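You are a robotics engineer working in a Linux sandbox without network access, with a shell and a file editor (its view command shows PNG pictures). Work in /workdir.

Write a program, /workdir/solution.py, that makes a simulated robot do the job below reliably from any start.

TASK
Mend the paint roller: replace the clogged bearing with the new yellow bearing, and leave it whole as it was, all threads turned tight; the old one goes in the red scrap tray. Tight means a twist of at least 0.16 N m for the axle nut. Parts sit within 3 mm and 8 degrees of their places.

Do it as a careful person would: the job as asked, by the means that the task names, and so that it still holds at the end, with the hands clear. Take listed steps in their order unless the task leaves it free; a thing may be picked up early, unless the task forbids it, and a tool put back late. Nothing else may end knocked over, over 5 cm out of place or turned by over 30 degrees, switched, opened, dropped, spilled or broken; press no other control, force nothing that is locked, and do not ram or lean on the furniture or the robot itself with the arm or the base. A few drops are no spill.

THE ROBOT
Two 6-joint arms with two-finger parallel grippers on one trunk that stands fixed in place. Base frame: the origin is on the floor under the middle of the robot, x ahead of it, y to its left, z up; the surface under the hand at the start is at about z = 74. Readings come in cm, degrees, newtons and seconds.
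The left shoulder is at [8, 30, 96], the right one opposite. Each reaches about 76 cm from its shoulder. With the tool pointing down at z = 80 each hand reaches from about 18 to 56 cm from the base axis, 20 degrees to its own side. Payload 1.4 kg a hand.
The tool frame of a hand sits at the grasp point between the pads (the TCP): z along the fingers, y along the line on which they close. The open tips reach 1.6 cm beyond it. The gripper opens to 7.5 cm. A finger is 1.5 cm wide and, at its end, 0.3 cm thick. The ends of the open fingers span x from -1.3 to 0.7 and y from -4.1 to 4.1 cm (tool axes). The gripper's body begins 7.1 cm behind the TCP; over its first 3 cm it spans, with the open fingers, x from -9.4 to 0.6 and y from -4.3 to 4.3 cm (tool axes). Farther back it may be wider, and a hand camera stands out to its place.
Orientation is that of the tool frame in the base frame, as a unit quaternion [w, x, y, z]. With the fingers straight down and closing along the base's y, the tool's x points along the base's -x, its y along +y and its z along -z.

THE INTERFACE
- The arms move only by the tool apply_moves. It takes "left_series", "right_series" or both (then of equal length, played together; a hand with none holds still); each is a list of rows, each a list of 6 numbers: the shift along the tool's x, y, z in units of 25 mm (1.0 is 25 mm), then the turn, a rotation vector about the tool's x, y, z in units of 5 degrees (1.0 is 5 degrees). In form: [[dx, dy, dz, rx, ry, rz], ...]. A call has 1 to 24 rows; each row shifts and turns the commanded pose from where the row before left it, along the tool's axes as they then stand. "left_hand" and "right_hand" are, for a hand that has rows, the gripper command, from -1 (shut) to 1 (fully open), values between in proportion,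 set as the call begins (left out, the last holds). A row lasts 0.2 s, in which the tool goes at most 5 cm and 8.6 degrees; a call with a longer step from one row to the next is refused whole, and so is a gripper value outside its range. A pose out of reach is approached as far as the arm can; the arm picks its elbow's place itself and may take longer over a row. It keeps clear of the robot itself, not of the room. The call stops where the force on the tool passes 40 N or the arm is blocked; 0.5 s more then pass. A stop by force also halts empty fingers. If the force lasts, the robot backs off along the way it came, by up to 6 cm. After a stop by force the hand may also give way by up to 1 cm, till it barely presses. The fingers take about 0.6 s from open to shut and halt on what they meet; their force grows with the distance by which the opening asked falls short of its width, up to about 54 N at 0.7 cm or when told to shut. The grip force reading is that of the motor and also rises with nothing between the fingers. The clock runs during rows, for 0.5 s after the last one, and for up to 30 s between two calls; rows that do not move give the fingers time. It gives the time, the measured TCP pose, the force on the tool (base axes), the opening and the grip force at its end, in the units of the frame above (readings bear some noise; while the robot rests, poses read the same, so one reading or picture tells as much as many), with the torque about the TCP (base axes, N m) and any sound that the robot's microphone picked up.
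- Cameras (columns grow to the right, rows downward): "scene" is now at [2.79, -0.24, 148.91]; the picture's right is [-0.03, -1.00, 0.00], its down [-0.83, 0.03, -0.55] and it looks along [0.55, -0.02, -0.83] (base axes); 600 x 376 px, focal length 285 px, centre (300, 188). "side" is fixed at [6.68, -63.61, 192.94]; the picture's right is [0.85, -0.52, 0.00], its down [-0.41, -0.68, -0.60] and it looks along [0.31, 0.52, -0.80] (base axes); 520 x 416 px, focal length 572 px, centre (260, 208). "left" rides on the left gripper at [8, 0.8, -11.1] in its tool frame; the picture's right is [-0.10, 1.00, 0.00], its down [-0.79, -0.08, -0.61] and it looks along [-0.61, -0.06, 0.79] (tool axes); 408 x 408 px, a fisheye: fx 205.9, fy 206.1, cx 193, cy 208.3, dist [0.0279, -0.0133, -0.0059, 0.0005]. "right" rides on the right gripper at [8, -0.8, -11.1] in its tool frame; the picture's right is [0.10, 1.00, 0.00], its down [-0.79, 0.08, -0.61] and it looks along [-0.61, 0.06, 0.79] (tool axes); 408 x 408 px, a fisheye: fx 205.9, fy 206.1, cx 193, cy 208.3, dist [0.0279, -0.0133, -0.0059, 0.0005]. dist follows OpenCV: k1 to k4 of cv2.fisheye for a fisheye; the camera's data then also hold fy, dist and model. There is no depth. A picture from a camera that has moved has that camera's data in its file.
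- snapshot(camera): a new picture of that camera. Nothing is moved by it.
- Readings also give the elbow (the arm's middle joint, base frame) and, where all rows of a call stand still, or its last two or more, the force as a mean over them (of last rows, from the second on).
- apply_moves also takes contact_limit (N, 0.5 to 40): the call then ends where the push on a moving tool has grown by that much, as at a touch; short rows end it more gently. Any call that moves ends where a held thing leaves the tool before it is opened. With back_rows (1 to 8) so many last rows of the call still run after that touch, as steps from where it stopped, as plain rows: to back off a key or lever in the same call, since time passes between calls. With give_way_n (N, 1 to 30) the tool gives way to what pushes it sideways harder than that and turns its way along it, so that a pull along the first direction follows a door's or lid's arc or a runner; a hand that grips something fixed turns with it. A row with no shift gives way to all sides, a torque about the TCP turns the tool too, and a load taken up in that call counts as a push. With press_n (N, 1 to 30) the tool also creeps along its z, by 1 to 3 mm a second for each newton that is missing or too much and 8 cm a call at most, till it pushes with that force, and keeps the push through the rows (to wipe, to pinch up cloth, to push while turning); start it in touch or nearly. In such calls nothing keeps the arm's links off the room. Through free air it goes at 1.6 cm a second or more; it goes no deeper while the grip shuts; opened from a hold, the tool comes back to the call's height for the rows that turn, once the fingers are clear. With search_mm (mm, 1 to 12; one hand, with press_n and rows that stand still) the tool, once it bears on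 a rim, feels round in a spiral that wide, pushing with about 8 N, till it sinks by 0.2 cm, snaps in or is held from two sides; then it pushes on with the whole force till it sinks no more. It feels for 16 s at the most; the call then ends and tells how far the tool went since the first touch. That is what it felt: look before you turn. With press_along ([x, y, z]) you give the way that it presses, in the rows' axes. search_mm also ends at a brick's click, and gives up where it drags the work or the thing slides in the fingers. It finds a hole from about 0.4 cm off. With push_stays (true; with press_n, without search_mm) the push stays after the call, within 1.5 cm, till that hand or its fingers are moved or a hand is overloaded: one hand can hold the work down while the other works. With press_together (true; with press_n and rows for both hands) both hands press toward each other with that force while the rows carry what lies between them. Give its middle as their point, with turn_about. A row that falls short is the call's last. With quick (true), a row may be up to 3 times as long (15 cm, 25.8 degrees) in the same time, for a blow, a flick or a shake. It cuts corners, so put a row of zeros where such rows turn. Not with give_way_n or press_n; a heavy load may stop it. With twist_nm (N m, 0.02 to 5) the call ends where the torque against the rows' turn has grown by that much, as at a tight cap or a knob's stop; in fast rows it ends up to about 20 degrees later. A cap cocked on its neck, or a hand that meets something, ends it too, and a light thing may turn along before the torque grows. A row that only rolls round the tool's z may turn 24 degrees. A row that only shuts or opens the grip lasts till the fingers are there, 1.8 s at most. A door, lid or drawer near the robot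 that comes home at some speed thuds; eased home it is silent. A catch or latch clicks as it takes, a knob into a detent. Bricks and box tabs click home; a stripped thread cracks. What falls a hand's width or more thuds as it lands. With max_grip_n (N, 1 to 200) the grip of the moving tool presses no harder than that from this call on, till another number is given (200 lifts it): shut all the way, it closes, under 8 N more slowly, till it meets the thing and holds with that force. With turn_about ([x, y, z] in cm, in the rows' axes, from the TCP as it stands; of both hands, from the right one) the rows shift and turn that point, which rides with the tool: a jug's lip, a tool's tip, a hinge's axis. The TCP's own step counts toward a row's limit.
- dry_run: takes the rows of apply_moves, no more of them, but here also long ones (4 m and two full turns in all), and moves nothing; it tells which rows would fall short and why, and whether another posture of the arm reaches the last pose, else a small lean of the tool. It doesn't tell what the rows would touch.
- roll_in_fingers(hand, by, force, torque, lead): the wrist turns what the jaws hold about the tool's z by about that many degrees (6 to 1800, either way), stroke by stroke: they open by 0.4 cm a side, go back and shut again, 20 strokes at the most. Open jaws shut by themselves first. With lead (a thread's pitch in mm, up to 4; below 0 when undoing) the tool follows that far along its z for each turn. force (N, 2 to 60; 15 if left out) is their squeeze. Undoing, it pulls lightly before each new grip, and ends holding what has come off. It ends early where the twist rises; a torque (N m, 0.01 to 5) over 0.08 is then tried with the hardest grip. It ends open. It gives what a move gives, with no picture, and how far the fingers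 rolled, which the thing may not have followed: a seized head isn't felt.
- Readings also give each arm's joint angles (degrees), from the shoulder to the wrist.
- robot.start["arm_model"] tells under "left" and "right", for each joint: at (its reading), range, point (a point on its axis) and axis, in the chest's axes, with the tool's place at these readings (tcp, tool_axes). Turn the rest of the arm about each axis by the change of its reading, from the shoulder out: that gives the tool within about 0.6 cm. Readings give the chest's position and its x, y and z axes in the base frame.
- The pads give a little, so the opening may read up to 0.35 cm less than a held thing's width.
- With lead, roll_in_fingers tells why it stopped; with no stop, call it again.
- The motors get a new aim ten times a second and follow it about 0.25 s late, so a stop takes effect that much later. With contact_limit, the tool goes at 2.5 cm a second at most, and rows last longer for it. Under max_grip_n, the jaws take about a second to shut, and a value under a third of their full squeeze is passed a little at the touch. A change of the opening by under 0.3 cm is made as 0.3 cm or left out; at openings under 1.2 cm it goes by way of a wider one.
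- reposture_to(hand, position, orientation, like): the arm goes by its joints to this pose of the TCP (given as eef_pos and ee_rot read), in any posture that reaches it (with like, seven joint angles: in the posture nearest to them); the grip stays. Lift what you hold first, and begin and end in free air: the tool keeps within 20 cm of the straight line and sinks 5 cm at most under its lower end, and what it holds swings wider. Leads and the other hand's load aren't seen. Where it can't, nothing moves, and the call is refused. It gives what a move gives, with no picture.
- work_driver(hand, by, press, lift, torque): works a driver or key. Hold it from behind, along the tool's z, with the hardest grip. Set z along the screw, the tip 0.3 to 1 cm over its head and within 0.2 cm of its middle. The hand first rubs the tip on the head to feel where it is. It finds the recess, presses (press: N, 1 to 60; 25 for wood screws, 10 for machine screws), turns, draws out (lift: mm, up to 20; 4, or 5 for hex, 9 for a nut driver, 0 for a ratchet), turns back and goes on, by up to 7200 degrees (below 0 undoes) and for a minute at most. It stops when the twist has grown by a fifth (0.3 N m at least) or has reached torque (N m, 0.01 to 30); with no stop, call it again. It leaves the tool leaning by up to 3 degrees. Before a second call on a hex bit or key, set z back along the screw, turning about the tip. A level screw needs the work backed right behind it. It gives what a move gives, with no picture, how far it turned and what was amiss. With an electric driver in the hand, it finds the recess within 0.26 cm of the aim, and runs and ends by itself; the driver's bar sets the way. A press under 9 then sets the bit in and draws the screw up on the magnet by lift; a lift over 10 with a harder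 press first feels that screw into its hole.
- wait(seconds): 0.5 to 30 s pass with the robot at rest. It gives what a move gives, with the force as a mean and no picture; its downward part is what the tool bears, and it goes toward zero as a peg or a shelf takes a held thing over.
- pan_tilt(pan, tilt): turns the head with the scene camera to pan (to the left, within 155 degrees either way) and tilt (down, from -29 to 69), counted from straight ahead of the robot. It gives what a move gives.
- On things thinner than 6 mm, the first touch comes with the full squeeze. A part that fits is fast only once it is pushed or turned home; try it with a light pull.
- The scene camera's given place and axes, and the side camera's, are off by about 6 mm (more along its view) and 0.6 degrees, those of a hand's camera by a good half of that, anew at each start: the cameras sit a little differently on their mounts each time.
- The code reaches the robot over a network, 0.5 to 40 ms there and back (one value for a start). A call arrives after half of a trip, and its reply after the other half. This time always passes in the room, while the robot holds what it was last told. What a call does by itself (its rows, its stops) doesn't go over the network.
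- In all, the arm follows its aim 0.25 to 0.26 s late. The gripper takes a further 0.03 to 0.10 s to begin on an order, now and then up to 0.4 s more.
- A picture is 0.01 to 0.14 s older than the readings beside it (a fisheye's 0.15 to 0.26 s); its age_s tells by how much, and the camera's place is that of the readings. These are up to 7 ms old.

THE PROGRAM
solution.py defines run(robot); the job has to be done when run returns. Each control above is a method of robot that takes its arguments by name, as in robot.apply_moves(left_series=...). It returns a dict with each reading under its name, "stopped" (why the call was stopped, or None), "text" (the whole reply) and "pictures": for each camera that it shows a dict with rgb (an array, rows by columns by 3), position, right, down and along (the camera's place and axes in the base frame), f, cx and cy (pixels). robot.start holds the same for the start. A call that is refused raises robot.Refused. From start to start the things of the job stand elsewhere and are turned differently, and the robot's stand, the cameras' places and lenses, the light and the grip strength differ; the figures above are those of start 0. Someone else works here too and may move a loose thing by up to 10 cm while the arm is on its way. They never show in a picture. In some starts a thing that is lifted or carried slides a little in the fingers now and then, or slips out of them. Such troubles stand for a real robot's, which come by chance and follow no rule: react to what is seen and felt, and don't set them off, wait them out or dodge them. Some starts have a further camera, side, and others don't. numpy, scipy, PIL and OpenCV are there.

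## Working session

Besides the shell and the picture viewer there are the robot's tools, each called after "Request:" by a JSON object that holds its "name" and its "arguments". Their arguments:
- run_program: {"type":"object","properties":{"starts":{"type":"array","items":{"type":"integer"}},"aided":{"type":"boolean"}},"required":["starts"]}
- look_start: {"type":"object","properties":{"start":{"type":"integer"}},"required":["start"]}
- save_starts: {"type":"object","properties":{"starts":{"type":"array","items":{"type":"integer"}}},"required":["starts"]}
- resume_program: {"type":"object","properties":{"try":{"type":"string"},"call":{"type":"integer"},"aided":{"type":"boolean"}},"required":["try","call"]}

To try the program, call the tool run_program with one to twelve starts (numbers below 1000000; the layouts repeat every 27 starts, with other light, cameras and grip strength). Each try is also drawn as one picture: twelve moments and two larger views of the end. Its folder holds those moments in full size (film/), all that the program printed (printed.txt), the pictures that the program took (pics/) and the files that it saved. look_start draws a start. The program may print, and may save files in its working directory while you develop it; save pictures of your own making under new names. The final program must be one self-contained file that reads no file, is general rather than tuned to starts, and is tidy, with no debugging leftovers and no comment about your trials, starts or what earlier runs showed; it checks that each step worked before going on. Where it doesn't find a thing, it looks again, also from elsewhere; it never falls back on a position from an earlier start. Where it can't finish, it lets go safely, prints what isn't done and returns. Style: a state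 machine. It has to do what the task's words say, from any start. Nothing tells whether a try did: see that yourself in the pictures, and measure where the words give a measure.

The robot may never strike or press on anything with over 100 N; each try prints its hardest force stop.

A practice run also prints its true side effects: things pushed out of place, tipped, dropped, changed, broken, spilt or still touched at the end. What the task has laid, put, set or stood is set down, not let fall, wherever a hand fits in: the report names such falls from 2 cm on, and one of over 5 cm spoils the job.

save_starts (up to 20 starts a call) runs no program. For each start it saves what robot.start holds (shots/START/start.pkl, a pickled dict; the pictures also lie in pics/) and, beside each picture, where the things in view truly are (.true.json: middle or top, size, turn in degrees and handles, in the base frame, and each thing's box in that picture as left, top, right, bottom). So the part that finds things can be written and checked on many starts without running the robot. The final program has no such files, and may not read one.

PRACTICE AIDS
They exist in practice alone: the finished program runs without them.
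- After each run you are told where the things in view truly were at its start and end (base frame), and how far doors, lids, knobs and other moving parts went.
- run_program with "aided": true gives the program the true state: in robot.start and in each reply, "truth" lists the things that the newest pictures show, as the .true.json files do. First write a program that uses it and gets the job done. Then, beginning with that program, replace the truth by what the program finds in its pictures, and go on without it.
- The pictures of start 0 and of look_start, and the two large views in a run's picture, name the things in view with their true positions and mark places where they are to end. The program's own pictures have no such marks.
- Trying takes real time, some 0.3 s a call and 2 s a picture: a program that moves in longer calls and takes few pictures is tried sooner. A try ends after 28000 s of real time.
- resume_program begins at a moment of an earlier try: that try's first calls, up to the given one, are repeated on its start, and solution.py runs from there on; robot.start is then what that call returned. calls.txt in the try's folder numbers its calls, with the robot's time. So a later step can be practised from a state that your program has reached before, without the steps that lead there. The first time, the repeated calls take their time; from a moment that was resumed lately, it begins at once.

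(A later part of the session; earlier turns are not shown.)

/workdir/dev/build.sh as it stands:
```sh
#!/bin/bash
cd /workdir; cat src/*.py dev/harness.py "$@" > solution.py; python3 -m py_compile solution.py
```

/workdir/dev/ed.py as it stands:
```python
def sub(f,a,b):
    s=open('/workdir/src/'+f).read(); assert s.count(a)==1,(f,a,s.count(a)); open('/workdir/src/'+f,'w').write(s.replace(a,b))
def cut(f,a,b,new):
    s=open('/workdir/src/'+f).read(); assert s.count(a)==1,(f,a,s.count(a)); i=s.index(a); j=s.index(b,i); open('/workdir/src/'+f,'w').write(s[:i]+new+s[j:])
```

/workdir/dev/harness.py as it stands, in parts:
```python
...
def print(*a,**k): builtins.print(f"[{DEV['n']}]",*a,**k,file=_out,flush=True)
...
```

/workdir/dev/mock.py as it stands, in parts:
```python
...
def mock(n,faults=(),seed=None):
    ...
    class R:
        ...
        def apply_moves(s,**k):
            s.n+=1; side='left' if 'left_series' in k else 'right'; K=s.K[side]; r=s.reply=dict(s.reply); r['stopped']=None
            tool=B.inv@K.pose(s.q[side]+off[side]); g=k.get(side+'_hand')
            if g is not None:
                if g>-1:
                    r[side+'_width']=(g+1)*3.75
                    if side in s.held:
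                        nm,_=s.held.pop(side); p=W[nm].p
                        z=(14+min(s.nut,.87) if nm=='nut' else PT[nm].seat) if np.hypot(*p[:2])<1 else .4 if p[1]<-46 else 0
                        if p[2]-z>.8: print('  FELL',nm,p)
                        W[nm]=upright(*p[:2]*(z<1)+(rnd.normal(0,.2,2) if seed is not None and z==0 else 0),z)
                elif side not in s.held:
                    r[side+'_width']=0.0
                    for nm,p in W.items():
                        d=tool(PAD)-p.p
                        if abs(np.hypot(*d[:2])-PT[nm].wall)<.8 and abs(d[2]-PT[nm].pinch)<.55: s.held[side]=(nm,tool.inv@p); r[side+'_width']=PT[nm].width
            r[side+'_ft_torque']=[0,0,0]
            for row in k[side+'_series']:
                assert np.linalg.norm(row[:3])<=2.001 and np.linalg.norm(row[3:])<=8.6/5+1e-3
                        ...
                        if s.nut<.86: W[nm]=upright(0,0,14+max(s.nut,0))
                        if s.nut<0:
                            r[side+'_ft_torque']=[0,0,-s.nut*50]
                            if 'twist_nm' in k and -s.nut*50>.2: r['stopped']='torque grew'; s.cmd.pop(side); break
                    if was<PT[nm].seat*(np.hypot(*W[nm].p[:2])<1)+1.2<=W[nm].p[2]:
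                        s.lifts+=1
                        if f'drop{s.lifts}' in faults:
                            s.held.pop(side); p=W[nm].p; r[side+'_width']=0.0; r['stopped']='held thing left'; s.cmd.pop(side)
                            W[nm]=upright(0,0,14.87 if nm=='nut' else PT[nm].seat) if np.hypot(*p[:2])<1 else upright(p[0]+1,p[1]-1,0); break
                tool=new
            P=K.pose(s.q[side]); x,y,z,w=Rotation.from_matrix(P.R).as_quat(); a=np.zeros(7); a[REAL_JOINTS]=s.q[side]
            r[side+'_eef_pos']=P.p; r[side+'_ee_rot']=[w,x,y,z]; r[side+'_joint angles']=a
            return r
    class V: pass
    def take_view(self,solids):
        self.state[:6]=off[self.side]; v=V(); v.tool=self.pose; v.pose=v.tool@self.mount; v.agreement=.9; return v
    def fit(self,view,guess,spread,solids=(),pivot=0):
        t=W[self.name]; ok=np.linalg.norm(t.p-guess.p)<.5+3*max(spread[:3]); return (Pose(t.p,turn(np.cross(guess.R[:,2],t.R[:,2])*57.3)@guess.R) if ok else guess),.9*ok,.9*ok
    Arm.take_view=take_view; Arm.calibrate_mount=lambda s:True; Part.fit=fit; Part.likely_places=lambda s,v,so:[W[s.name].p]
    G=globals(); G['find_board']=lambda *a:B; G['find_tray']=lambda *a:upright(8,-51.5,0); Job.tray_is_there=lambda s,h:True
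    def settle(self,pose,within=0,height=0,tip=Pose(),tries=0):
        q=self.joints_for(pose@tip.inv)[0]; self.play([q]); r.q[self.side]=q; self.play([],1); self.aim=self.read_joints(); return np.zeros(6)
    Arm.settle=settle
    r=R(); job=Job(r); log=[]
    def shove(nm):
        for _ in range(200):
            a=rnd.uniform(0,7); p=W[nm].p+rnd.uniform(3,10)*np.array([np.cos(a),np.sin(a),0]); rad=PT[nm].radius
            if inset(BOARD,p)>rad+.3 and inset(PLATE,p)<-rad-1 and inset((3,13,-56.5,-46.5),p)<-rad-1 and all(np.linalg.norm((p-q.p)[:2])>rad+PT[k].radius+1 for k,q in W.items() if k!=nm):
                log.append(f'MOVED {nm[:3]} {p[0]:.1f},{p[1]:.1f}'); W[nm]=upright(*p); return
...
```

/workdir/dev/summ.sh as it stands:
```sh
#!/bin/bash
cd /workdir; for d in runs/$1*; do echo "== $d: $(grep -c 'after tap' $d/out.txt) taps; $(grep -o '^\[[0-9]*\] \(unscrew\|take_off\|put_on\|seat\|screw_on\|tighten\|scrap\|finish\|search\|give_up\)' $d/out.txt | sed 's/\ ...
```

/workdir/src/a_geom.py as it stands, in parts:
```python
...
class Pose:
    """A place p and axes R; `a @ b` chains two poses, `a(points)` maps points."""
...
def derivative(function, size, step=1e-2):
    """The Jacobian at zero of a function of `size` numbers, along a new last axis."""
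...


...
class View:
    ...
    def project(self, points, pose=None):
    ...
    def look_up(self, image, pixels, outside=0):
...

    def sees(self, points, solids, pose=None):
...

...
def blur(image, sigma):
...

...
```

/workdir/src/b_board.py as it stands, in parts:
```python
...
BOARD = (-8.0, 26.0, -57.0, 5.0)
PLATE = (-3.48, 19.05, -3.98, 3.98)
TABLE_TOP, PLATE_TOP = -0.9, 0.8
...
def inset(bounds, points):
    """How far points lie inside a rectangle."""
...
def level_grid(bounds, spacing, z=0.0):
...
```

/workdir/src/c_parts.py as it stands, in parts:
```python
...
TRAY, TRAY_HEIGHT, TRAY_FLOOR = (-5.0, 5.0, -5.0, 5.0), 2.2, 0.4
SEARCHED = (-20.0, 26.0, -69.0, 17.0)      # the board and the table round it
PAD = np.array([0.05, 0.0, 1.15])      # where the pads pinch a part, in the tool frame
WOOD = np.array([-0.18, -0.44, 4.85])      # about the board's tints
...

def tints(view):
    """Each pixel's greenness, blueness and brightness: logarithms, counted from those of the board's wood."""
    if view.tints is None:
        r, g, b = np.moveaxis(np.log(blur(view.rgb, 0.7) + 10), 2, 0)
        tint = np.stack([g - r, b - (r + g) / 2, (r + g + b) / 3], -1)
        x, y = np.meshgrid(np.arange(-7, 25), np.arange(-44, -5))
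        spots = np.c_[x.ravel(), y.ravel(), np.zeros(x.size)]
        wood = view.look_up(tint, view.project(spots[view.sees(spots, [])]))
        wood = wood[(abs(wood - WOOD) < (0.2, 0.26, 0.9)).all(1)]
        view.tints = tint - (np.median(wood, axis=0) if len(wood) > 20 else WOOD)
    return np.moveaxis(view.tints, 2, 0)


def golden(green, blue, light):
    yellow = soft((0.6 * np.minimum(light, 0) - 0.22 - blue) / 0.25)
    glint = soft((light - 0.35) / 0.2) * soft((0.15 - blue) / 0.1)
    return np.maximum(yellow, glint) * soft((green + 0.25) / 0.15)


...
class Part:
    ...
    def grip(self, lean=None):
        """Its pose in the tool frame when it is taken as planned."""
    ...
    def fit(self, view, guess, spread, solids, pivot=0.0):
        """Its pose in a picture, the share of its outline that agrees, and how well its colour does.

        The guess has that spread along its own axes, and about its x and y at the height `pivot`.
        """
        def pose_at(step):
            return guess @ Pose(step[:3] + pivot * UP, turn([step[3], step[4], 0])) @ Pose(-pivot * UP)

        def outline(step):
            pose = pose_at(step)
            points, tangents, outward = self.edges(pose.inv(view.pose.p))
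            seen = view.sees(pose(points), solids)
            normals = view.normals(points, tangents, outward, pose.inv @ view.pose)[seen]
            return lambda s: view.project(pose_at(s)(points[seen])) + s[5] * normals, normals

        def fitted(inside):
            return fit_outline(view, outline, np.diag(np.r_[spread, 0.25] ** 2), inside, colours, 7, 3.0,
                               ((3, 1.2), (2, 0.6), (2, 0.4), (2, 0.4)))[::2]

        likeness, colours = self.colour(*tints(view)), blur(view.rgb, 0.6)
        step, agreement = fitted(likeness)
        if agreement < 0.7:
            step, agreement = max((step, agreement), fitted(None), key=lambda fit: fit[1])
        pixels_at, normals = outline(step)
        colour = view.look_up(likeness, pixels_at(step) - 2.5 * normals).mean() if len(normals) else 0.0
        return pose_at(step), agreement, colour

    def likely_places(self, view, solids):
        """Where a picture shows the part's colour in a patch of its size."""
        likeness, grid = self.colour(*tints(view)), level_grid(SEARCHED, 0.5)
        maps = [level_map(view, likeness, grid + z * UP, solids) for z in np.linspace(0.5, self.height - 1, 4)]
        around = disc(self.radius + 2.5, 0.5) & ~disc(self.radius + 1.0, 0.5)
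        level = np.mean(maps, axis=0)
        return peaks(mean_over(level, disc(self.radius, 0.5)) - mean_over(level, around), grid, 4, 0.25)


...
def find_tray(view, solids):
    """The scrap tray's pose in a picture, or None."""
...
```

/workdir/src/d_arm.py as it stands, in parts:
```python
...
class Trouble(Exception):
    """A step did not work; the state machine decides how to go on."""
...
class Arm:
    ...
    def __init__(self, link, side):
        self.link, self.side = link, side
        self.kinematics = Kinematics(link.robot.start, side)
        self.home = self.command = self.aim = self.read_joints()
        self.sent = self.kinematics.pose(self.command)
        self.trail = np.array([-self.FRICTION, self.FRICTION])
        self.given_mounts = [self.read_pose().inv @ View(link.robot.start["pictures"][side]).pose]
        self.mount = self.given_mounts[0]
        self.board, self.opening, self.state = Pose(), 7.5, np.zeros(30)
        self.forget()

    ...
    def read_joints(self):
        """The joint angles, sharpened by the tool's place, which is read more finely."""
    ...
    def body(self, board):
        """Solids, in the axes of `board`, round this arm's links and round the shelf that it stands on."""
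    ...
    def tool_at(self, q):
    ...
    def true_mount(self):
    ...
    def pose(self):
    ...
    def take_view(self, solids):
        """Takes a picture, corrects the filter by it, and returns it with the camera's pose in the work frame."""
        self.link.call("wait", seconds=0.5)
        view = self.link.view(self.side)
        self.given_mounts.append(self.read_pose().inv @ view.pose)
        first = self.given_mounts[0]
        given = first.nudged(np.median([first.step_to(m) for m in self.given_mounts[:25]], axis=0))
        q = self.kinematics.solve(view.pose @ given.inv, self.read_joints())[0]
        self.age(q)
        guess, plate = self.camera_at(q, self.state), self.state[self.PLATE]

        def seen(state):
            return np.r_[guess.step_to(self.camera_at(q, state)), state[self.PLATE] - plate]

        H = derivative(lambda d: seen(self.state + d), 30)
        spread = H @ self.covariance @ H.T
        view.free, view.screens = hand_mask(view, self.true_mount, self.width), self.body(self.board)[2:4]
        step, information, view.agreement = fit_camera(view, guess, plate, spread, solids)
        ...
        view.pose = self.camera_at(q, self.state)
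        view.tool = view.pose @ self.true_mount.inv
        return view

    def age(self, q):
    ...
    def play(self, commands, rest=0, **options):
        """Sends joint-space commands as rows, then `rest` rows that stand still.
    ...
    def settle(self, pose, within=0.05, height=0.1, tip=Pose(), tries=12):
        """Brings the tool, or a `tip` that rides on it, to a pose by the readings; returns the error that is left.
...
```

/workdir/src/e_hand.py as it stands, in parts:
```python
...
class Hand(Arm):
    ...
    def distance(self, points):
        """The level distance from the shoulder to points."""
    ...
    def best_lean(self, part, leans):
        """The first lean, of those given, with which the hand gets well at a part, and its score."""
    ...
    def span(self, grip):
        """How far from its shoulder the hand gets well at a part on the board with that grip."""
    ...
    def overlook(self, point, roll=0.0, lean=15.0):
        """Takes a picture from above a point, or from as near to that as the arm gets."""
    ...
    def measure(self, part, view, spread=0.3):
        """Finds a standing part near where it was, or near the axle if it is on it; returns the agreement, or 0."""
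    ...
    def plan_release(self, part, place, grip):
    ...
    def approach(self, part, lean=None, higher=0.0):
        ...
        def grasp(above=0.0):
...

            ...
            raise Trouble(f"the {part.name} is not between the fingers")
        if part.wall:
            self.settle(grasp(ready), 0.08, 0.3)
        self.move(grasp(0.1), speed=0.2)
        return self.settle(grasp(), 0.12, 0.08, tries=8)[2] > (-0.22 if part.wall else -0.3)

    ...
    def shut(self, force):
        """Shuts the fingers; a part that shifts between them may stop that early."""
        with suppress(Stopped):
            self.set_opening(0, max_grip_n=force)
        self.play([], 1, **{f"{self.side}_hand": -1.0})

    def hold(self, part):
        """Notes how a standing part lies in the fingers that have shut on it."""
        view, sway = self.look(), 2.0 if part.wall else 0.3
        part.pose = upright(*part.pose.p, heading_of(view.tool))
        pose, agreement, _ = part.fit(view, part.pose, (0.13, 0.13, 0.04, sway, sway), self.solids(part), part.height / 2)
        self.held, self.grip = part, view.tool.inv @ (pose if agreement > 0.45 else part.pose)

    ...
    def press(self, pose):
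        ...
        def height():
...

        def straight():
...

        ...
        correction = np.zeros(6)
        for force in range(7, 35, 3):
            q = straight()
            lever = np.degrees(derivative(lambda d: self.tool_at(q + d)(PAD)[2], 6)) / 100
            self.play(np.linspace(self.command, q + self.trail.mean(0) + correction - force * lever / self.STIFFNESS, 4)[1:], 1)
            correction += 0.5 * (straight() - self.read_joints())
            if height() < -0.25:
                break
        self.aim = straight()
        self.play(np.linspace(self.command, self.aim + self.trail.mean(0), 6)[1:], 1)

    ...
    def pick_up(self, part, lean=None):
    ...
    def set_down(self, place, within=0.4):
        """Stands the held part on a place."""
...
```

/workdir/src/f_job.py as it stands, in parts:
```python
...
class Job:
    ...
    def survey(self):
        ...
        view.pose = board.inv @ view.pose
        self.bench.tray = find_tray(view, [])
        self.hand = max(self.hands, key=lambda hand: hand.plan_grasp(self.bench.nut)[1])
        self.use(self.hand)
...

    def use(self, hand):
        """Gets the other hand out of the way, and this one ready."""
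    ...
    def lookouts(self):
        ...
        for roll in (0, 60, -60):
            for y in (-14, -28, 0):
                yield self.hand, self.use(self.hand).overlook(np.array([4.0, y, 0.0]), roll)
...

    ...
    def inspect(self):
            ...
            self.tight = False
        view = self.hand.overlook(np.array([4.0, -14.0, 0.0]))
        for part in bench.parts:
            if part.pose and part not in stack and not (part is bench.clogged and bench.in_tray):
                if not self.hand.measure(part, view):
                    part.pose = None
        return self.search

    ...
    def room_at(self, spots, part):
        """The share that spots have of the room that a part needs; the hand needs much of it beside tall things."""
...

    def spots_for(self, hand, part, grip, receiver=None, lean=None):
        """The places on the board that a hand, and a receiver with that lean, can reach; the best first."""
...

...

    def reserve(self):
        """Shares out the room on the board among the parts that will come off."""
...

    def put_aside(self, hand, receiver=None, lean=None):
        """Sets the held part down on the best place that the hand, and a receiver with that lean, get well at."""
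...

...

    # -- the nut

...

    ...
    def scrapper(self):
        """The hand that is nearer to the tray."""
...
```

```bash
cd /workdir; python3 - <<'E'
exec(open('/workdir/dev/ed.py').read())
cut('c_parts.py','def tints(view):','def golden(','''def add_tints(view, solids, woods):
    """Gives a picture its pixels' greenness, blueness and brightness.

    They are logarithms, counted from those of the board's wood, which the list `woods` gathers for this camera.
    """
    r, g, b = np.moveaxis(np.log(blur(view.rgb, 0.7) + 10), 2, 0)
    tints = np.stack([g - r, b - (r + g) / 2, (r + g + b) / 3], -1)
    spots = level_grid((-7, 24, -44, -6), 1.0).reshape(-1, 3)
    spots = spots[view.sees(spots, solids)]
    if len(spots) > 20:
        woods.append(np.median(view.look_up(tints, view.project(spots)), axis=0))
    view.tints = np.moveaxis(tints - np.median(woods or [WOOD], axis=0), 2, 0)


''')
import re
for f in('c_parts.py','f_job.py'):
    s=open('/workdir/src/'+f).read(); s=s.replace('*tints(view)','*view.tints'); open('/workdir/src/'+f,'w').write(s)
sub('c_parts.py','''SEARCHED = (-20.0, 26.0, -69.0, 17.0)      # the board and the table round it
''','''SEARCHED = (-20.0, 26.0, -69.0, 29.0)      # the board and the table round it
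BARE_TABLE = (-5.0, 6.0, 11.0, 18.0)       # beside the board's near end
''')
sub('c_parts.py','''        maps = [level_map''','''        grid[inset(BOARD, grid) < 0, 2] = TABLE_TOP
        maps = [level_map''')
sub('d_arm.py','''        view.tool = view.pose @ self.true_mount.inv
''','''        view.tool = view.pose @ self.true_mount.inv
        add_tints(view, solids, self.woods)
''')
sub('d_arm.py','''        self.board, self.opening, self.state = Pose(), 7.5, np.zeros(30)
''','''        self.board, self.opening, self.state, self.woods = Pose(), 7.5, np.zeros(30), []
''')
sub('f_job.py','''        self.bench.tray = find_tray(view, [])
''','''        add_tints(view, [solid for hand in self.hands for solid in hand.body(board)], [])
        self.bench.tray = find_tray(view, [])
''')
sub('f_job.py','for y in (-14, -28, 0):','for y in (-14, -28, 0, 14):')
sub('f_job.py','''        view = self.hand.overlook(np.array([4.0, -14.0, 0.0]))
        for part in bench.parts:
            if part.pose and part not in stack and not (part is bench.clogged and bench.in_tray):
                if not self.hand.measure(part, view):
                    part.pose = None
''','''        for y in (12.0, -14.0):
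            loose = [part for part in bench.parts if part.pose and part not in stack and part.pose.p[1] * y > 0
                     and not (part is bench.clogged and bench.in_tray)]
            view = loose and self.hand.overlook(np.array([4.0, y, 0.0]))
            for part in loose:
                if not self.hand.measure(part, view):
                    part.pose = None
''')
cut('f_job.py','    def spots_for(','    def reserve(','''    def spots_for(self, hand, part, grip, receiver, lean):
        """The places that a hand, and then a receiver with that lean, can reach; the best first.

        Pale parts stay on the board, as they are hard to see on the table.
        """
        spots = level_grid((BOARD[0] + 3, 15, -44, PLATE[2] - 3.9), 1.0).reshape(-1, 3)
        spots = spots[spots[:, 0] > BOARD[0] + 1 + part.pieces[0][0]]
        if part.colour in (golden, black):
            spots = np.vstack([spots, level_grid(BARE_TABLE, 1.0, TABLE_TOP).reshape(-1, 3)])
        spare = hand.span(grip) - hand.distance(spots)
        spots, spare = spots[spare > 0], spare[spare > 0]
        later = receiver.span(part.grip(lean)) - receiver.distance(spots)
        if receiver is hand:
            cost = np.linalg.norm(spots, axis=1) / 80 + 1.0 * (later < 0)
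        else:
            cost = np.maximum(hand.distance(spots), receiver.distance(spots)) / 80 + 0.25 * (later < 0)
        strain = np.clip(1 - np.minimum(spare, abs(later)) / 3, 0, 1)          # a stretched arm is less exact
        room = self.room_at(spots, part)
        return spots[np.argsort(cost + 0.25 * strain - np.minimum(room, 1.0) + 9 * (room < 0.25))]

    def receiver_of(self, part):
        """The hand that will pick a part up again, and its lean."""
        return (self.scrapper(), 30) if part is self.bench.clogged else (self.hand, part.lean)

''')
cut('f_job.py','    def put_aside(','    # -- the nut','''    def put_aside(self, hand, *receiver_and_lean):
        """Sets the held part down on the best place that the hand, and then its receiver, get well at."""
        part = hand.held
        receiver, lean = receiver_and_lean or self.receiver_of(part)
        spots = self.spots_for(hand, part, hand.grip, receiver, lean)
        spots = spots[self.room_at(spots, part) > 0.15][:80]
        for least, for_receiver in ((0.4, True), (0.05, True), (0.05, False)):
            for spot in spots:
                if hand.plan_release(part, spot, hand.grip)[1] > least:
                    if not for_receiver or receiver.plan_release(part, spot, part.grip(lean))[1] > least:
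                        return hand.set_down(spot)
        raise Trouble(f"there is no free place for the {part.name}")

    def fetch(self, part, hand, leans):
        """Picks up a loose part; if that hand does not get well at it, it is first moved nearer."""
        for enough in (0.3, 0.15, 0.0):
            lean, score = hand.best_lean(part, leans)
            farther = (30, 40) if part.wall else (10, 25, 40)
            options = [(*h.best_lean(part, (part.lean, *farther)), h) for h in (hand, *self.hands) if score < enough]
            other_lean, other_score, helper = max(options or [(lean, score, hand)], key=lambda option: min(option[1], 0.3))
            if score >= max(min(enough, other_score - 0.05), 0):
                return self.use(hand).pick_up(part, lean)
            self.use(helper).pick_up(part, other_lean)
            self.put_aside(helper, hand, leans[-1])
        raise Trouble(f"the {part.name} cannot be brought within reach")

''')
sub('e_hand.py','''        if part.wall:
            self.settle(grasp(ready), 0.08, 0.3)
''','''        self.settle(grasp(ready), 0.08 if part.wall else 0.3, 0.3)
''')
sub('e_hand.py','''        for force in range(7, 35, 3):
            q = straight()
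            lever = np.degrees(derivative(lambda d: self.tool_at(q + d)(PAD)[2], 6)) / 100
            self.play(np.linspace(self.command, q + self.trail.mean(0) + correction - force * lever / self.STIFFNESS, 4)[1:], 1)
            correction += 0.5 * (straight() - self.read_joints())
            if height() < -0.25:
                break
''','''        with suppress(Stopped):
            for force in range(7, 35, 3):
                q = straight()
                lever = np.degrees(derivative(lambda d: self.tool_at(q + d)(PAD)[2], 6)) / 100
                push = self.trail.mean(0) + correction - force * lever / self.STIFFNESS
                self.play(np.linspace(self.command, q + push, 4)[1:], 1)
                correction += 0.5 * (straight() - self.read_joints())
                if height() < -0.25:
                    break
''')
E
grep -n "tints(" src/*.py dev/*.py | grep -v add_tints | head; cat dev/st.sh; dev/seg.sh 036_start66 575 640 170 | grep -v "settle\|align" | head -60
```

```text
dev/tints.py:7:        T=truths(v,B,P); t=np.stack(tints(v),-1)
cat /tmp/st[12].txt | cut -c1-3 | sort | uniq -c; cat /tmp/st[12].txt | grep -o "{[^}]*}" | grep -v "not where\|held thing" | sort | uniq -c | sort -rn; grep -h "^BAD" /tmp/st[12].txt | cut -c1-300
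[575] fit end bearing [0.05 -0.15 13.05] tilt 1.5 moved [0. -0.02 0.03] agree 0.75 col 0.73 | err [0.1 -0.18 0.1] tilt 1 foot 13.0
[575] let_go end bearing [0.04 -0.01 12.9]
[580] fit end bearing [0.03 -0.02 12.91] tilt 0.1 moved [-0. -0.03 0.01] agree 0.71 col 0.85 | err [0.08 -0.04 0.06] tilt 0 foot 12.9
[580] put_on
[580] fetch nut right (10,)
[580] park
[580] approach nut 10 0.0
[581] travel [7.79 -20.38 4.64]
[586] fit nut [7.86 -20.16 -0.01] tilt 0.1 moved [-0.04 0.11 -0.01] agree 0.94 col 0.94 | err [-0.01 0.18 0.04] tilt 0 foot 0.0
[590] fit nut [7.91 -20.11 -0.01] tilt 0.1 moved [0.05 0.05 -0.01] agree 0.97 col 0.92 | err [0.04 0.23 0.04] tilt 0 foot 0.0
[593] = approach True
[595] after shut tcp [7.73 -20.3 2.09] lag [0. -0.3 -0.2 -0.2 0. -0.] F [-1.8, -0.5, 0.0] T [0.0, -0.08, 0.06] w 2.58 15.7
[597] fit nut [7.96 -20.07 -0.] tilt 0.1 moved [0.05 0.05 -0.] agree 0.95 col 0.90 | err [0.09 0.28 -0.05] tilt 0 foot 0.0
[598] after carry part [7.94 -20.1 2.72] lag [0.1 -0.4 -0.6 0.2 0.1 0.] F [1.2, -1.5, -0.8] T [0.0, 0.04, 0.0] w 2.57 16.1
[600] fit nut [7.95 -20.16 2.67] tilt 0.2 moved [0.01 0.01 -0.01] agree 0.95 col 0.90 | err [0.08 0.19 -0.08] tilt 0 foot 2.7
[600] travel [-0.12 -0.39 18.83]
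[605] fit nut [0.1 -0.13 16.46] tilt 0.7 moved [-0. 0.01 -0.02] agree 0.97 col 0.93 | err [0.07 0.07 0.01] tilt 0 foot 16.5
[605] slip_over [-0.07 -0.07] 15.25 74.47952168810153
[606] after carry part [-0.04 -0.1 15.56] lag [0.1 -1. 0. -0.4 -0.4 0.] F [0.9, 0.4, -0.9] T [-0.03, -0.05, 0.0] w 2.57 15.7
[616] fit nut [-0.17 -0.05 15.53] tilt 0.4 moved [0. 0.01 -0.02] agree 1.00 col 0.96 | err [0.17 0.07 -0.02] tilt 1 foot 15.5
[630] fit nut [-0.09 -0.18 15.69] tilt 0.2 moved [0. 0.01 -0.01] agree 1.00 col 0.96 | err [0.1 0.08 0.04] tilt 1 foot 15.7
[636] fit nut [0.1 -0.07 15.55] tilt 0.8 moved [0. -0. -0.01] agree 1.00 col 0.96 | err [0.07 0.13 0.] tilt 1 foot 15.6
[639] fit nut [0.07 -0.08 15.27] tilt 1.4 moved [0.01 -0. -0.] agree 0.95 col 0.97 | err [0.12 0.06 -0.08] tilt 1 foot 15.3
[639] after tap part [0.07 -0.13 15.27] lag [0. 1.5 0.2 -0.4 -0.4 0.2] F [-3.4, -2.1, 3.3] T [-0.04, -0.01, 0.04] w 2.57 15.9
[639] = tap 15.27
[640] after carry part [-0.02 -0.08 15.47] lag [-0.1 -1.4 0.4 -0.7 -0.7 0.] F [5.6, 3.6, 0.6] T [-0.05, 0.03, 0.03] w 2.57 15.6
```

```bash
cd /workdir; cat > /tmp/t9.py <<'E'
import re,sys,numpy as np
np.set_printoptions(precision=2,suppress=True)
for run in sys.argv[1:]:
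    L=open(f'/workdir/runs/{run}/out.txt').read().split('\n'); print(run,[l[:70] for l in L if 'TRUE clamped' in l or 'TRUE nut' in l][-2:]); last=[]
    for l in L:
        m=re.match(r'\[(\d+)\] +fit ([a-z ]+) \[(.*?)\].*err \[(.*?)\] tilt (\d+)',l)
        if m: last.append((m[2],np.array(m[3].split(),float),np.array(m[4].split(),float),m[5]))
        m=re.match(r'\[(\d+)\] +align \[(.*?)\]',l)
        if m: aim=np.array(m[2].split(),float)
        m=re.match(r'\[(\d+)\] += tap (.*)',l)
        if m and last[-1][0]!='sleeve':
            a,b=last[-2],last[-1]; print(' ',m[1],a[0][:3],'aim',aim[:2],'seen',a[1][:2],'true',(a[1]-a[2])[:2],'-> seen',b[1][:2],'true',(b[1]-b[2])[:2],'z',m[2])
E
python3 /tmp/t9.py 036_start66 036_start67 043_start201; dev/summ.sh 043 0
```

```text
036_start66 ['[1251]    TRUE nut [ 0.02  0.09 14.8 ] tilt 0 foot 14.0 | believed [ 0', '[1251]    TRUE clamped roller frame [7.73 0.02 7.7 ]']
  407 new aim [-0.09 -0.04] seen [-0.06 -0.04] true [-0.03  0.03] -> seen [-0.03 -0.1 ] true [-0.04  0.  ] z 14.56
  551 end aim [-0.01 -0.1 ] seen [-0.01 -0.11] true [-0.05 -0.11] -> seen [-0.04 -0.17] true [-0.12 -0.19] z 15.35
  562 end aim [-0.06 -0.05] seen [-0.07 -0.07] true [-0.2   0.02] -> seen [ 0.09 -0.08] true [ 0.01 -0.05] z 14.64
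  639 nut aim [-0.06 -0.03] seen [ 0.1  -0.07] true [ 0.03 -0.2 ] -> seen [ 0.07 -0.08] true [-0.05 -0.14] z 15.27
  657 nut aim [-0.12  0.02] seen [-0.07 -0.01] true [-0.2  -0.12] -> seen [-0.13 -0.04] true [-0.2  -0.13] z 15.27
  681 nut aim [-0.06 -0.13] seen [-0.02 -0.11] true [-0.18 -0.25] -> seen [-0.06 -0.15] true [-0.19 -0.26] z 15.25
  705 nut aim [0.01 0.07] seen [0.01 0.04] true [-0.12 -0.05] -> seen [-0.   -0.05] true [-0.12 -0.2 ] z 15.26
  736 nut aim [-0.2  -0.05] seen [-0.15 -0.08] true [-0.26 -0.17] -> seen [-0.12 -0.06] true [-0.26 -0.17] z 15.26
  745 nut aim [ 0.07 -0.11] seen [ 0.03 -0.14] true [-0.13 -0.19] -> seen [ 0.02 -0.14] true [-0.05 -0.26] z 15.26
  774 nut aim [-0.11  0.14] seen [-0.06  0.25] true [-0.19  0.17] -> seen [-0.09  0.18] true [-0.28  0.08] z 15.29
  804 nut aim [-0.15 -0.19] seen [-0.09 -0.25] true [-0.26 -0.33] -> seen [-0.08 -0.29] true [-0.26 -0.34] z 15.28
  823 nut aim [0.12 0.04] seen [0.12 0.02] true [-0.05 -0.11] -> seen [ 0.06 -0.04] true [-0.05 -0.13] z 15.27
  867 nut aim [-0.26  0.05] seen [-0.19  0.07] true [-0.27 -0.03] -> seen [-0.24 -0.11] true [-0.34 -0.26] z 15.24
  880 nut aim [ 0.03 -0.23] seen [ 0.08 -0.24] true [-0.05 -0.41] -> seen [-0.   -0.21] true [-0.12 -0.34] z 15.21
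  888 nut aim [0.01 0.19] seen [-0.04  0.18] true [-0.19  0.02] -> seen [0.05 0.17] true [-0.12  0.09] z 15.14
  900 nut aim [-0.27 -0.15] seen [-0.23 -0.18] true [-0.41 -0.33] -> seen [-0.26 -0.21] true [-0.41 -0.34] z 15.23
  909 nut aim [ 0.18 -0.08] seen [ 0.16 -0.09] true [ 0.03 -0.2 ] -> seen [ 0.13 -0.06] true [ 0.02 -0.2 ] z 15.22
  925 nut aim [-0.21  0.19] seen [-0.16  0.21] true [-0.33  0.03] -> seen [-0.16  0.16] true [-0.33  0.02] z 15.22
  932 nut aim [-0.1 -0.3] seen [-0.11 -0.29] true [-0.26 -0.47] -> seen [-0.14 -0.26] true [-0.33 -0.41] z 15.19
  943 nut aim [0.15 0.15] seen [0.14 0.15] true [-0.05  0.03] -> seen [0.17 0.17] true [0.02 0.08] z 14.68
036_start67 ['[966]    TRUE nut [ 0.09  0.02 14.8 ] tilt 0 foot 14.0 | believed [-0.', '[966]    TRUE clamped roller frame [7.8  0.09 7.7 ]']
  375 new aim [-0.22 -0.04] seen [-0.31 -0.01] true [-0.25 -0.04] -> seen [-0.32  0.09] true [-0.25  0.11] z 15.33
  390 new aim [-0.27  0.01] seen [-0.36  0.04] true [-0.34  0.03] -> seen [-0.36  0.04] true [-0.32  0.03] z 15.32
  427 new aim [-0.21 -0.13] seen [-0.21 -0.11] true [-0.17 -0.11] -> seen [-0.2  -0.16] true [-0.17 -0.12] z 15.3
  440 new aim [-0.14  0.06] seen [-0.18  0.07] true [-0.11  0.1 ] -> seen [-0.04 -0.02] true [ 0.05 -0.06] z 14.52
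  594 end aim [0.08 0.02] seen [ 0.12 -0.01] true [0.09 0.03] -> seen [ 0.07 -0.12] true [ 0.01 -0.06] z 14.29
  641 nut aim [0.07 0.05] seen [0.04 0.09] true [0.02 0.09] -> seen [0.06 0.01] true [0.09 0.02] z 14.88
043_start201 ['[900]    TRUE nut [-0.05  0.02 14.8 ] tilt 0 foot 14.0 | believed [ 0.', '[900]    TRUE clamped roller frame [7.73 0.02 7.7 ]']
  360 new aim [-0.09 -0.04] seen [-0.12 -0.01] true [-0.19  0.03] -> seen [-0.04 -0.03] true [-0.05  0.01] z 14.79
  549 end aim [ 0.  -0.1] seen [ 0.01 -0.11] true [-0.06  0.  ] -> seen [0.04 0.  ] true [-0.06 -0.01] z 14.58
  642 nut aim [ 0.02 -0.08] seen [-0.05 -0.2 ] true [-0.13 -0.17] -> seen [-0.08 -0.17] true [-0.21 -0.11] z 15.43
  660 nut aim [-0.03 -0.03] seen [-0.03 -0.01] true [-0.14  0.09] -> seen [ 0.06 -0.01] true [-0.06  0.02] z 14.92
== runs/043_start201: 6 taps; 25sea 28uns 204tak 238tak 283tak 317put 360sea 398put 485sea 510put 549sea 572put 660scr 797tig 845scr 896fin 
== runs/043_start203: 4 taps; 24sea 27uns 202tak 237tak 278tak 312put 353sea 366put 411sea 436put 479sea 518put 549scr 676tig 725scr 790fin 
== runs/043_start221: 4 taps; 25sea 28uns 198tak 232tak 271tak 305put 344sea 357put 403sea 422put 453sea 466put 497scr 622tig 645scr 708fin 
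== runs/043_start234: 4 taps; 25sea 28uns 189tak 220tak 261tak 296put 340sea 354put 403sea 416put 461sea 488put 537scr 670tig 698scr 764fin 
== runs/043_start236: 4 taps; 24sea 27uns 192tak 223tak 263tak 294put 336sea 350put 393sea 405put 454sea 472put 489sea 492put 532scr 668tig 688scr 755fin 
== runs/043_start241: 4 taps; 25sea 28uns 216tak 248tak 286tak 319put 361sea 376put 429sea 450put 467sea 467put 488sea 488put 509sea 509put 530sea 530put 551sea 551put 591sea 594put 624sea 648put 681scr 844tig 878scr 938fin 
== runs/043_start245: 3 taps; 25sea 28uns 218tak 250tak 293tak 329put 387sea 403put 451sea 463put 482sea 485put 592sea 609put 633sea 633put 675sea 675put 693sea 693put 710sea 710put 728sea 728put 746sea 746put 764sea 764put 782sea 782put 798sea 798put 816sea 816put 833sea 833put 838giv 
== runs/043_start249: 4 taps; 25sea 28uns 193tak 225tak 268tak 303put 341sea 365put 416sea 429put 469sea 508put 541scr 659tig 690scr 752fin 
== runs/043_start278: 4 taps; 25sea 28uns 188tak 220tak 267tak 300put 333sea 357put 397sea 411put 444sea 483put 512scr 637tig 660scr 720fin 
== runs/043_start280: 4 taps; 24sea 27uns 181tak 213tak 251tak 284put 326sea 342put 385sea 402put 433sea 453put 498scr 614tig 647scr 707fin 
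== runs/043_start292: 4 taps; 25sea 28uns 183tak 217tak 257tak 292put 305sea 308put 341sea 367put 418sea 430put 469sea 496put 525scr 649tig 696scr 757fin 
== runs/043_start53: 3 taps; 24sea 27uns 204tak 236tak 273tak 307put 354sea 369put 426sea 443put 481sea 529sea 529put 547sea 547put 565sea 565put 583sea 583put 601sea 601put 619sea 619put 637sea 637put 657sea 657put 675sea 675put 693sea 693put 711sea 711put 731sea 731put 737giv 
```

```bash
cd /workdir; sed -i "s/else .4 if p\[1\]<-46 else 0/else .4 if p[1]<-46 else 0 if inset(BOARD,p)>0 else -.9/; s/and z==0 else 0),z)/and z<=0 else 0),z)/; s/else upright(p\[0\]+1,p\[1\]-1,0); break/else upright(p[0]+1,p[1]-1,0 if inset(BOARD,p+[1,-1,0])>0 else -.9); break/; s/if inset(BOARD,p)>rad+.3 and inset(PLATE/if (inset(BOARD,p)>rad+.3 if p[2]>-.5 else inset(BOARD,p)<-rad-.5 and p[0]>-13+rad) and inset(PLATE/" dev/mock.py; sed -i 's/    G=globals(); /    G=globals(); G["add_tints"]=lambda *a:None; /' dev/mock.py; (python3 dev/mock.py 216,217,218,219,220,221,222,223,224,225,226,227,228,229 > /tmp/m1.txt 2>&1 &); python3 dev/mock.py 230,231,232,233,234,235,236,237,238,239,240,241,242 > /tmp/m2.txt 2>&1; sleep 20; cat /tmp/m1.txt /tmp/m2.txt | cut -c1-220
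```

```text
OK  216 None [] left 488 calls 16s l:nut>-3,12 l:end>-3,-13 l:sle>11,-9 l:clo>-4,-26 r:clo>8,-52 DONE | 0.4 3.0 3.5 12.9 14.0
OK  217 None [] left 488 calls 16s l:nut>5,13 l:end>-3,13 l:sle>10,-8 l:clo>-4,-23 r:clo>8,-52 DONE | 0.4 3.0 3.5 12.9 14.0
OK  218 None [] left 485 calls 14s l:nut>5,13 l:end>-3,13 l:sle>5,-11 l:clo>-4,-22 r:clo>8,-52 DONE | 0.4 3.0 3.5 12.9 14.0
OK  219 None [] left 486 calls 14s l:nut>5,13 l:end>-3,13 l:sle>4,-10 l:clo>-4,-26 r:clo>8,-52 DONE | 0.4 3.0 3.5 12.9 14.0
OK  220 None [] left 486 calls 14s l:nut>-3,12 l:end>-3,-13 l:sle>7,-9 l:clo>-4,-26 r:clo>8,-52 DONE | 0.4 3.0 3.5 12.9 14.0
OK  221 None [] left 487 calls 13s l:nut>1,-13 l:end>-3,13 l:sle>10,-10 l:clo>-4,-23 r:clo>8,-52 DONE | 0.4 3.0 3.5 12.9 14.0
OK  222 None [] left 490 calls 13s l:nut>2,-13 l:end>-3,13 l:sle>10,-10 l:clo>-4,-28 r:clo>8,-52 DONE | 0.4 3.0 3.5 12.9 14.0
OK  223 None [] left 492 calls 14s l:nut>5,13 l:end>-3,13 l:sle>-4,-8 l:clo>-4,-23 r:clo>8,-52 DONE | 0.4 3.0 3.5 12.9 14.0
OK  224 None [] left 490 calls 15s l:nut>5,13 l:end>-3,13 l:sle>13,-9 l:clo>-4,-28 r:clo>8,-52 DONE | 0.4 3.0 3.5 12.9 14.0
OK  225 None [] left 491 calls 14s l:nut>-5,-12 l:end>-3,13 l:sle>14,-8 l:clo>-4,-28 r:clo>8,-52 DONE | 0.4 3.0 3.5 12.9 14.0
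OK  226 None [] left 488 calls 14s l:nut>-3,12 l:end>-3,-13 l:sle>10,-10 l:clo>-4,-30 r:clo>8,-52 DONE | 0.4 3.0 3.5 12.9 14.0
OK  227 None [] left 492 calls 16s l:nut>-5,-14 l:end>-3,13 l:sle>5,-23 l:clo>-4,-34 r:clo>8,-52 DONE | 0.4 3.0 3.5 12.9 14.0
OK  228 None [] right 499 calls 16s r:nut>8,-20 r:end>13,-14 r:sle>15,-23 r:clo>4,-14 r:clo>8,-52 DONE | 0.4 3.0 3.5 12.9 14.0
OK  229 None [] right 495 calls 17s r:nut>3,-21 r:end>9,-16 r:sle>15,-9 r:clo>1,-14 r:clo>8,-52 DONE | 0.4 3.0 3.5 12.9 14.0
OK  230 None [] left 487 calls 17s l:nut>5,13 l:end>-3,13 l:sle>10,-8 l:clo>-4,-23 r:clo>8,-52 DONE | 0.4 3.0 3.5 12.9 14.0
OK  231 None [] left 489 calls 15s l:nut>3,-13 l:end>-3,13 l:sle>11,-9 l:clo>-4,-25 r:clo>8,-52 DONE | 0.4 3.0 3.5 12.9 14.0
OK  232 None [] left 485 calls 14s l:nut>5,13 l:end>-3,13 l:sle>6,-9 l:clo>-4,-14 r:clo>8,-52 DONE | 0.4 3.0 3.5 12.9 14.0
OK  233 None [] left 493 calls 14s l:nut>3,-13 l:end>-3,13 l:sle>11,-9 l:clo>-4,-24 r:clo>8,-52 DONE | 0.4 3.0 3.5 12.9 14.0
OK  234 None [] left 490 calls 14s l:nut>-3,-12 l:end>-3,13 l:sle>7,-12 l:clo>-4,-28 r:clo>8,-52 DONE | 0.4 3.0 3.5 12.9 14.0
OK  235 None [] left 493 calls 14s l:nut>-5,-12 l:end>-3,13 l:sle>9,-8 l:clo>-4,-28 r:clo>8,-52 DONE | 0.4 3.0 3.5 12.9 14.0
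OK  236 None [] left 485 calls 14s l:nut>5,13 l:end>-3,13 l:sle>7,-11 l:clo>-4,-23 r:clo>8,-52 DONE | 0.4 3.0 3.5 12.9 14.0
OK  237 None [] left 517 calls 17s l:nut>5,13 l:end>-3,13 l:sle>-4,-10 l:clo>-4,-24 l:new>2,18 r:clo>8,-52 DONE | 0.4 3.0 3.5 12.9 14.0
OK  238 None [] left 492 calls 14s l:nut>-3,-12 l:end>-3,13 l:sle>11,-9 l:clo>-4,-33 r:clo>8,-52 DONE | 0.4 3.0 3.5 12.9 14.0
OK  239 None [] left 489 calls 13s l:nut>5,13 l:end>-3,13 l:sle>-4,-11 l:clo>-4,-26 r:clo>8,-52 DONE | 0.4 3.0 3.5 12.9 14.0
OK  240 None [] left 489 calls 14s l:nut>-3,12 l:end>-3,-13 l:sle>8,-10 l:clo>-4,-28 r:clo>8,-52 DONE | 0.4 3.0 3.5 12.9 14.0
OK  241 None [] left 489 calls 14s l:nut>5,13 l:end>-3,13 l:sle>5,-9 l:clo>-4,-15 r:clo>8,-52 DONE | 0.4 3.0 3.5 12.9 14.0
OK  242 None [] left 490 calls 13s l:nut>5,13 l:end>-3,13 l:sle>-4,-11 l:clo>-4,-26 r:clo>8,-52 DONE | 0.4 3.0 3.5 12.9 14.0
```

```bash
cd /workdir; (timeout 560 python3 dev/mock.py stress 0 34 > /tmp/st1.txt 2>&1 &); timeout 560 python3 dev/mock.py stress 34 68 > /tmp/st2.txt 2>&1; sleep 5; bash dev/st.sh; grep -h "MOVED" /tmp/st[12].txt | awk '{ $5=""; print}' | cut -c1-210 | head -14
```

```text
     68 OK 
OK 260 0 ['move_sle']  498 calls 14s l:nut>3,-13 l:end>-3,13 l:sle>10,-10 l:clo>-4,-24 MOVED sle 7.8,-15.0 {sleeve is not where it was.} r:clo>8,-52 DONE | 0.4 3.0 3.5 12.9 14.0
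OK 250 1 ['move_clo']  503 calls 14s l:nut>5,13 l:end>-3,13 l:sle>-4,-8 l:clo>-4,-23 MOVED clo 3.6,-19.3 {clogged bearing is not where it was.} r:clo>8,-52 DONE | 0.4 3.0 3.5 12.9 14.0
OK 3 2 ['move_clo']  500 calls 14s l:nut>5,13 l:end>-3,13 l:sle>5,-10 l:clo>-4,-26 MOVED clo -1.2,-23.4 {clogged bearing is not where it was.} r:clo>8,-52 DONE | 0.4 3.0 3.5 12.9 14.0
OK 26 3 ['move_end']  498 calls 14s l:nut>5,13 l:end>-3,13 l:sle>-4,-10 l:clo>-4,-24 MOVED end -5.9,14.8 {end bearing is not where it was.} r:clo>8,-52 DONE | 0.4 3.0 3.5 12.9 14.0
OK 14 4 ['move_new']  497 calls 14s l:nut>5,13 l:end>-3,13 l:sle>10,-8 l:clo>-4,-23 MOVED new -4.3,-14.2 {new bearing is not where it was.} r:clo>8,-52 DONE | 0.4 3.0 3.5 12.9 14.0
OK 23 7 ['move_clo']  501 calls 14s l:nut>5,13 l:end>-3,13 l:sle>-4,-11 l:clo>-4,-26 MOVED clo 2.2,-24.4 {clogged bearing is not where it was.} r:clo>8,-52 DONE | 0.4 3.0 3.5 12.9 14.0
OK 13 8 ['move_nut']  506 calls 17s r:nut>4,-21 r:end>10,-16 r:sle>15,-9 r:clo>1,-13 MOVED nut 8.3,-20.1 {nut is not where it was.} r:clo>8,-52 DONE | 0.4 3.0 3.5 12.9 14.0
OK 283 9 ['move_end']  534 calls 19s r:nut>-5,-12 r:end>10,-16 r:sle>15,-9 r:clo>2,-14 MOVED end 19.3,-16.6 {end bearing is not where it was.} r:end>10,-16 r:clo>8,-52 DONE | 0.4 3.0 3.5 12.9 14.0
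OK 264 10 ['move_end']  525 calls 17s l:nut>5,13 l:end>-3,13 l:sle>-4,-10 l:clo>-4,-24 l:new>2,18 MOVED end -5.8,19.7 {end bearing is not where it was.} r:clo>8,-52 DONE | 0.4 3.0 3.5 12.9 14.0
OK 278 11 ['move_nut']  501 calls 14s l:nut>5,13 l:end>-3,13 l:sle>13,-9 l:clo>-4,-29 MOVED nut -0.4,17.4 {nut is not where it was.} r:clo>8,-52 DONE | 0.4 3.0 3.5 12.9 14.0
OK 215 12 ['move_clo']  500 calls 14s l:nut>5,13 l:end>-3,13 l:sle>-4,-11 l:clo>-4,-26 MOVED clo 4.5,-21.9 {clogged bearing is not where it was.} r:clo>8,-52 DONE | 0.4 3.0 3.5 12.9 14.0
OK 204 13 ['move_sle']  522 calls 16s l:nut>3,-13 l:end>-3,13 l:sle>10,-10 l:clo>-4,-24 MOVED sle 17.3,-8.4 {sleeve is not where it was.} l:sle>10,-10 r:clo>8,-52 DONE | 0.4 3.0 3.5 12.9 14.0
OK 292 14 ['move_nut']  499 calls 14s l:nut>-4,-12 l:end>-3,13 l:sle>12,-9 l:clo>-4,-33 MOVED nut -4.2,-15.2 {nut is not where it was.} r:clo>8,-52 DONE | 0.4 3.0 3.5 12.9 14.0
OK 229 16 ['move_sle']  505 calls 19s r:nut>3,-21 r:end>9,-16 r:sle>15,-9 r:clo>1,-13 MOVED sle 18.4,-13.5 {sleeve is not where it was.} r:clo>8,-52 DONE | 0.4 3.0 3.5 12.9 14.0
```

```bash
cd /workdir; cp -r src old/src_044; dev/build.sh
```

```text
(no output)
```

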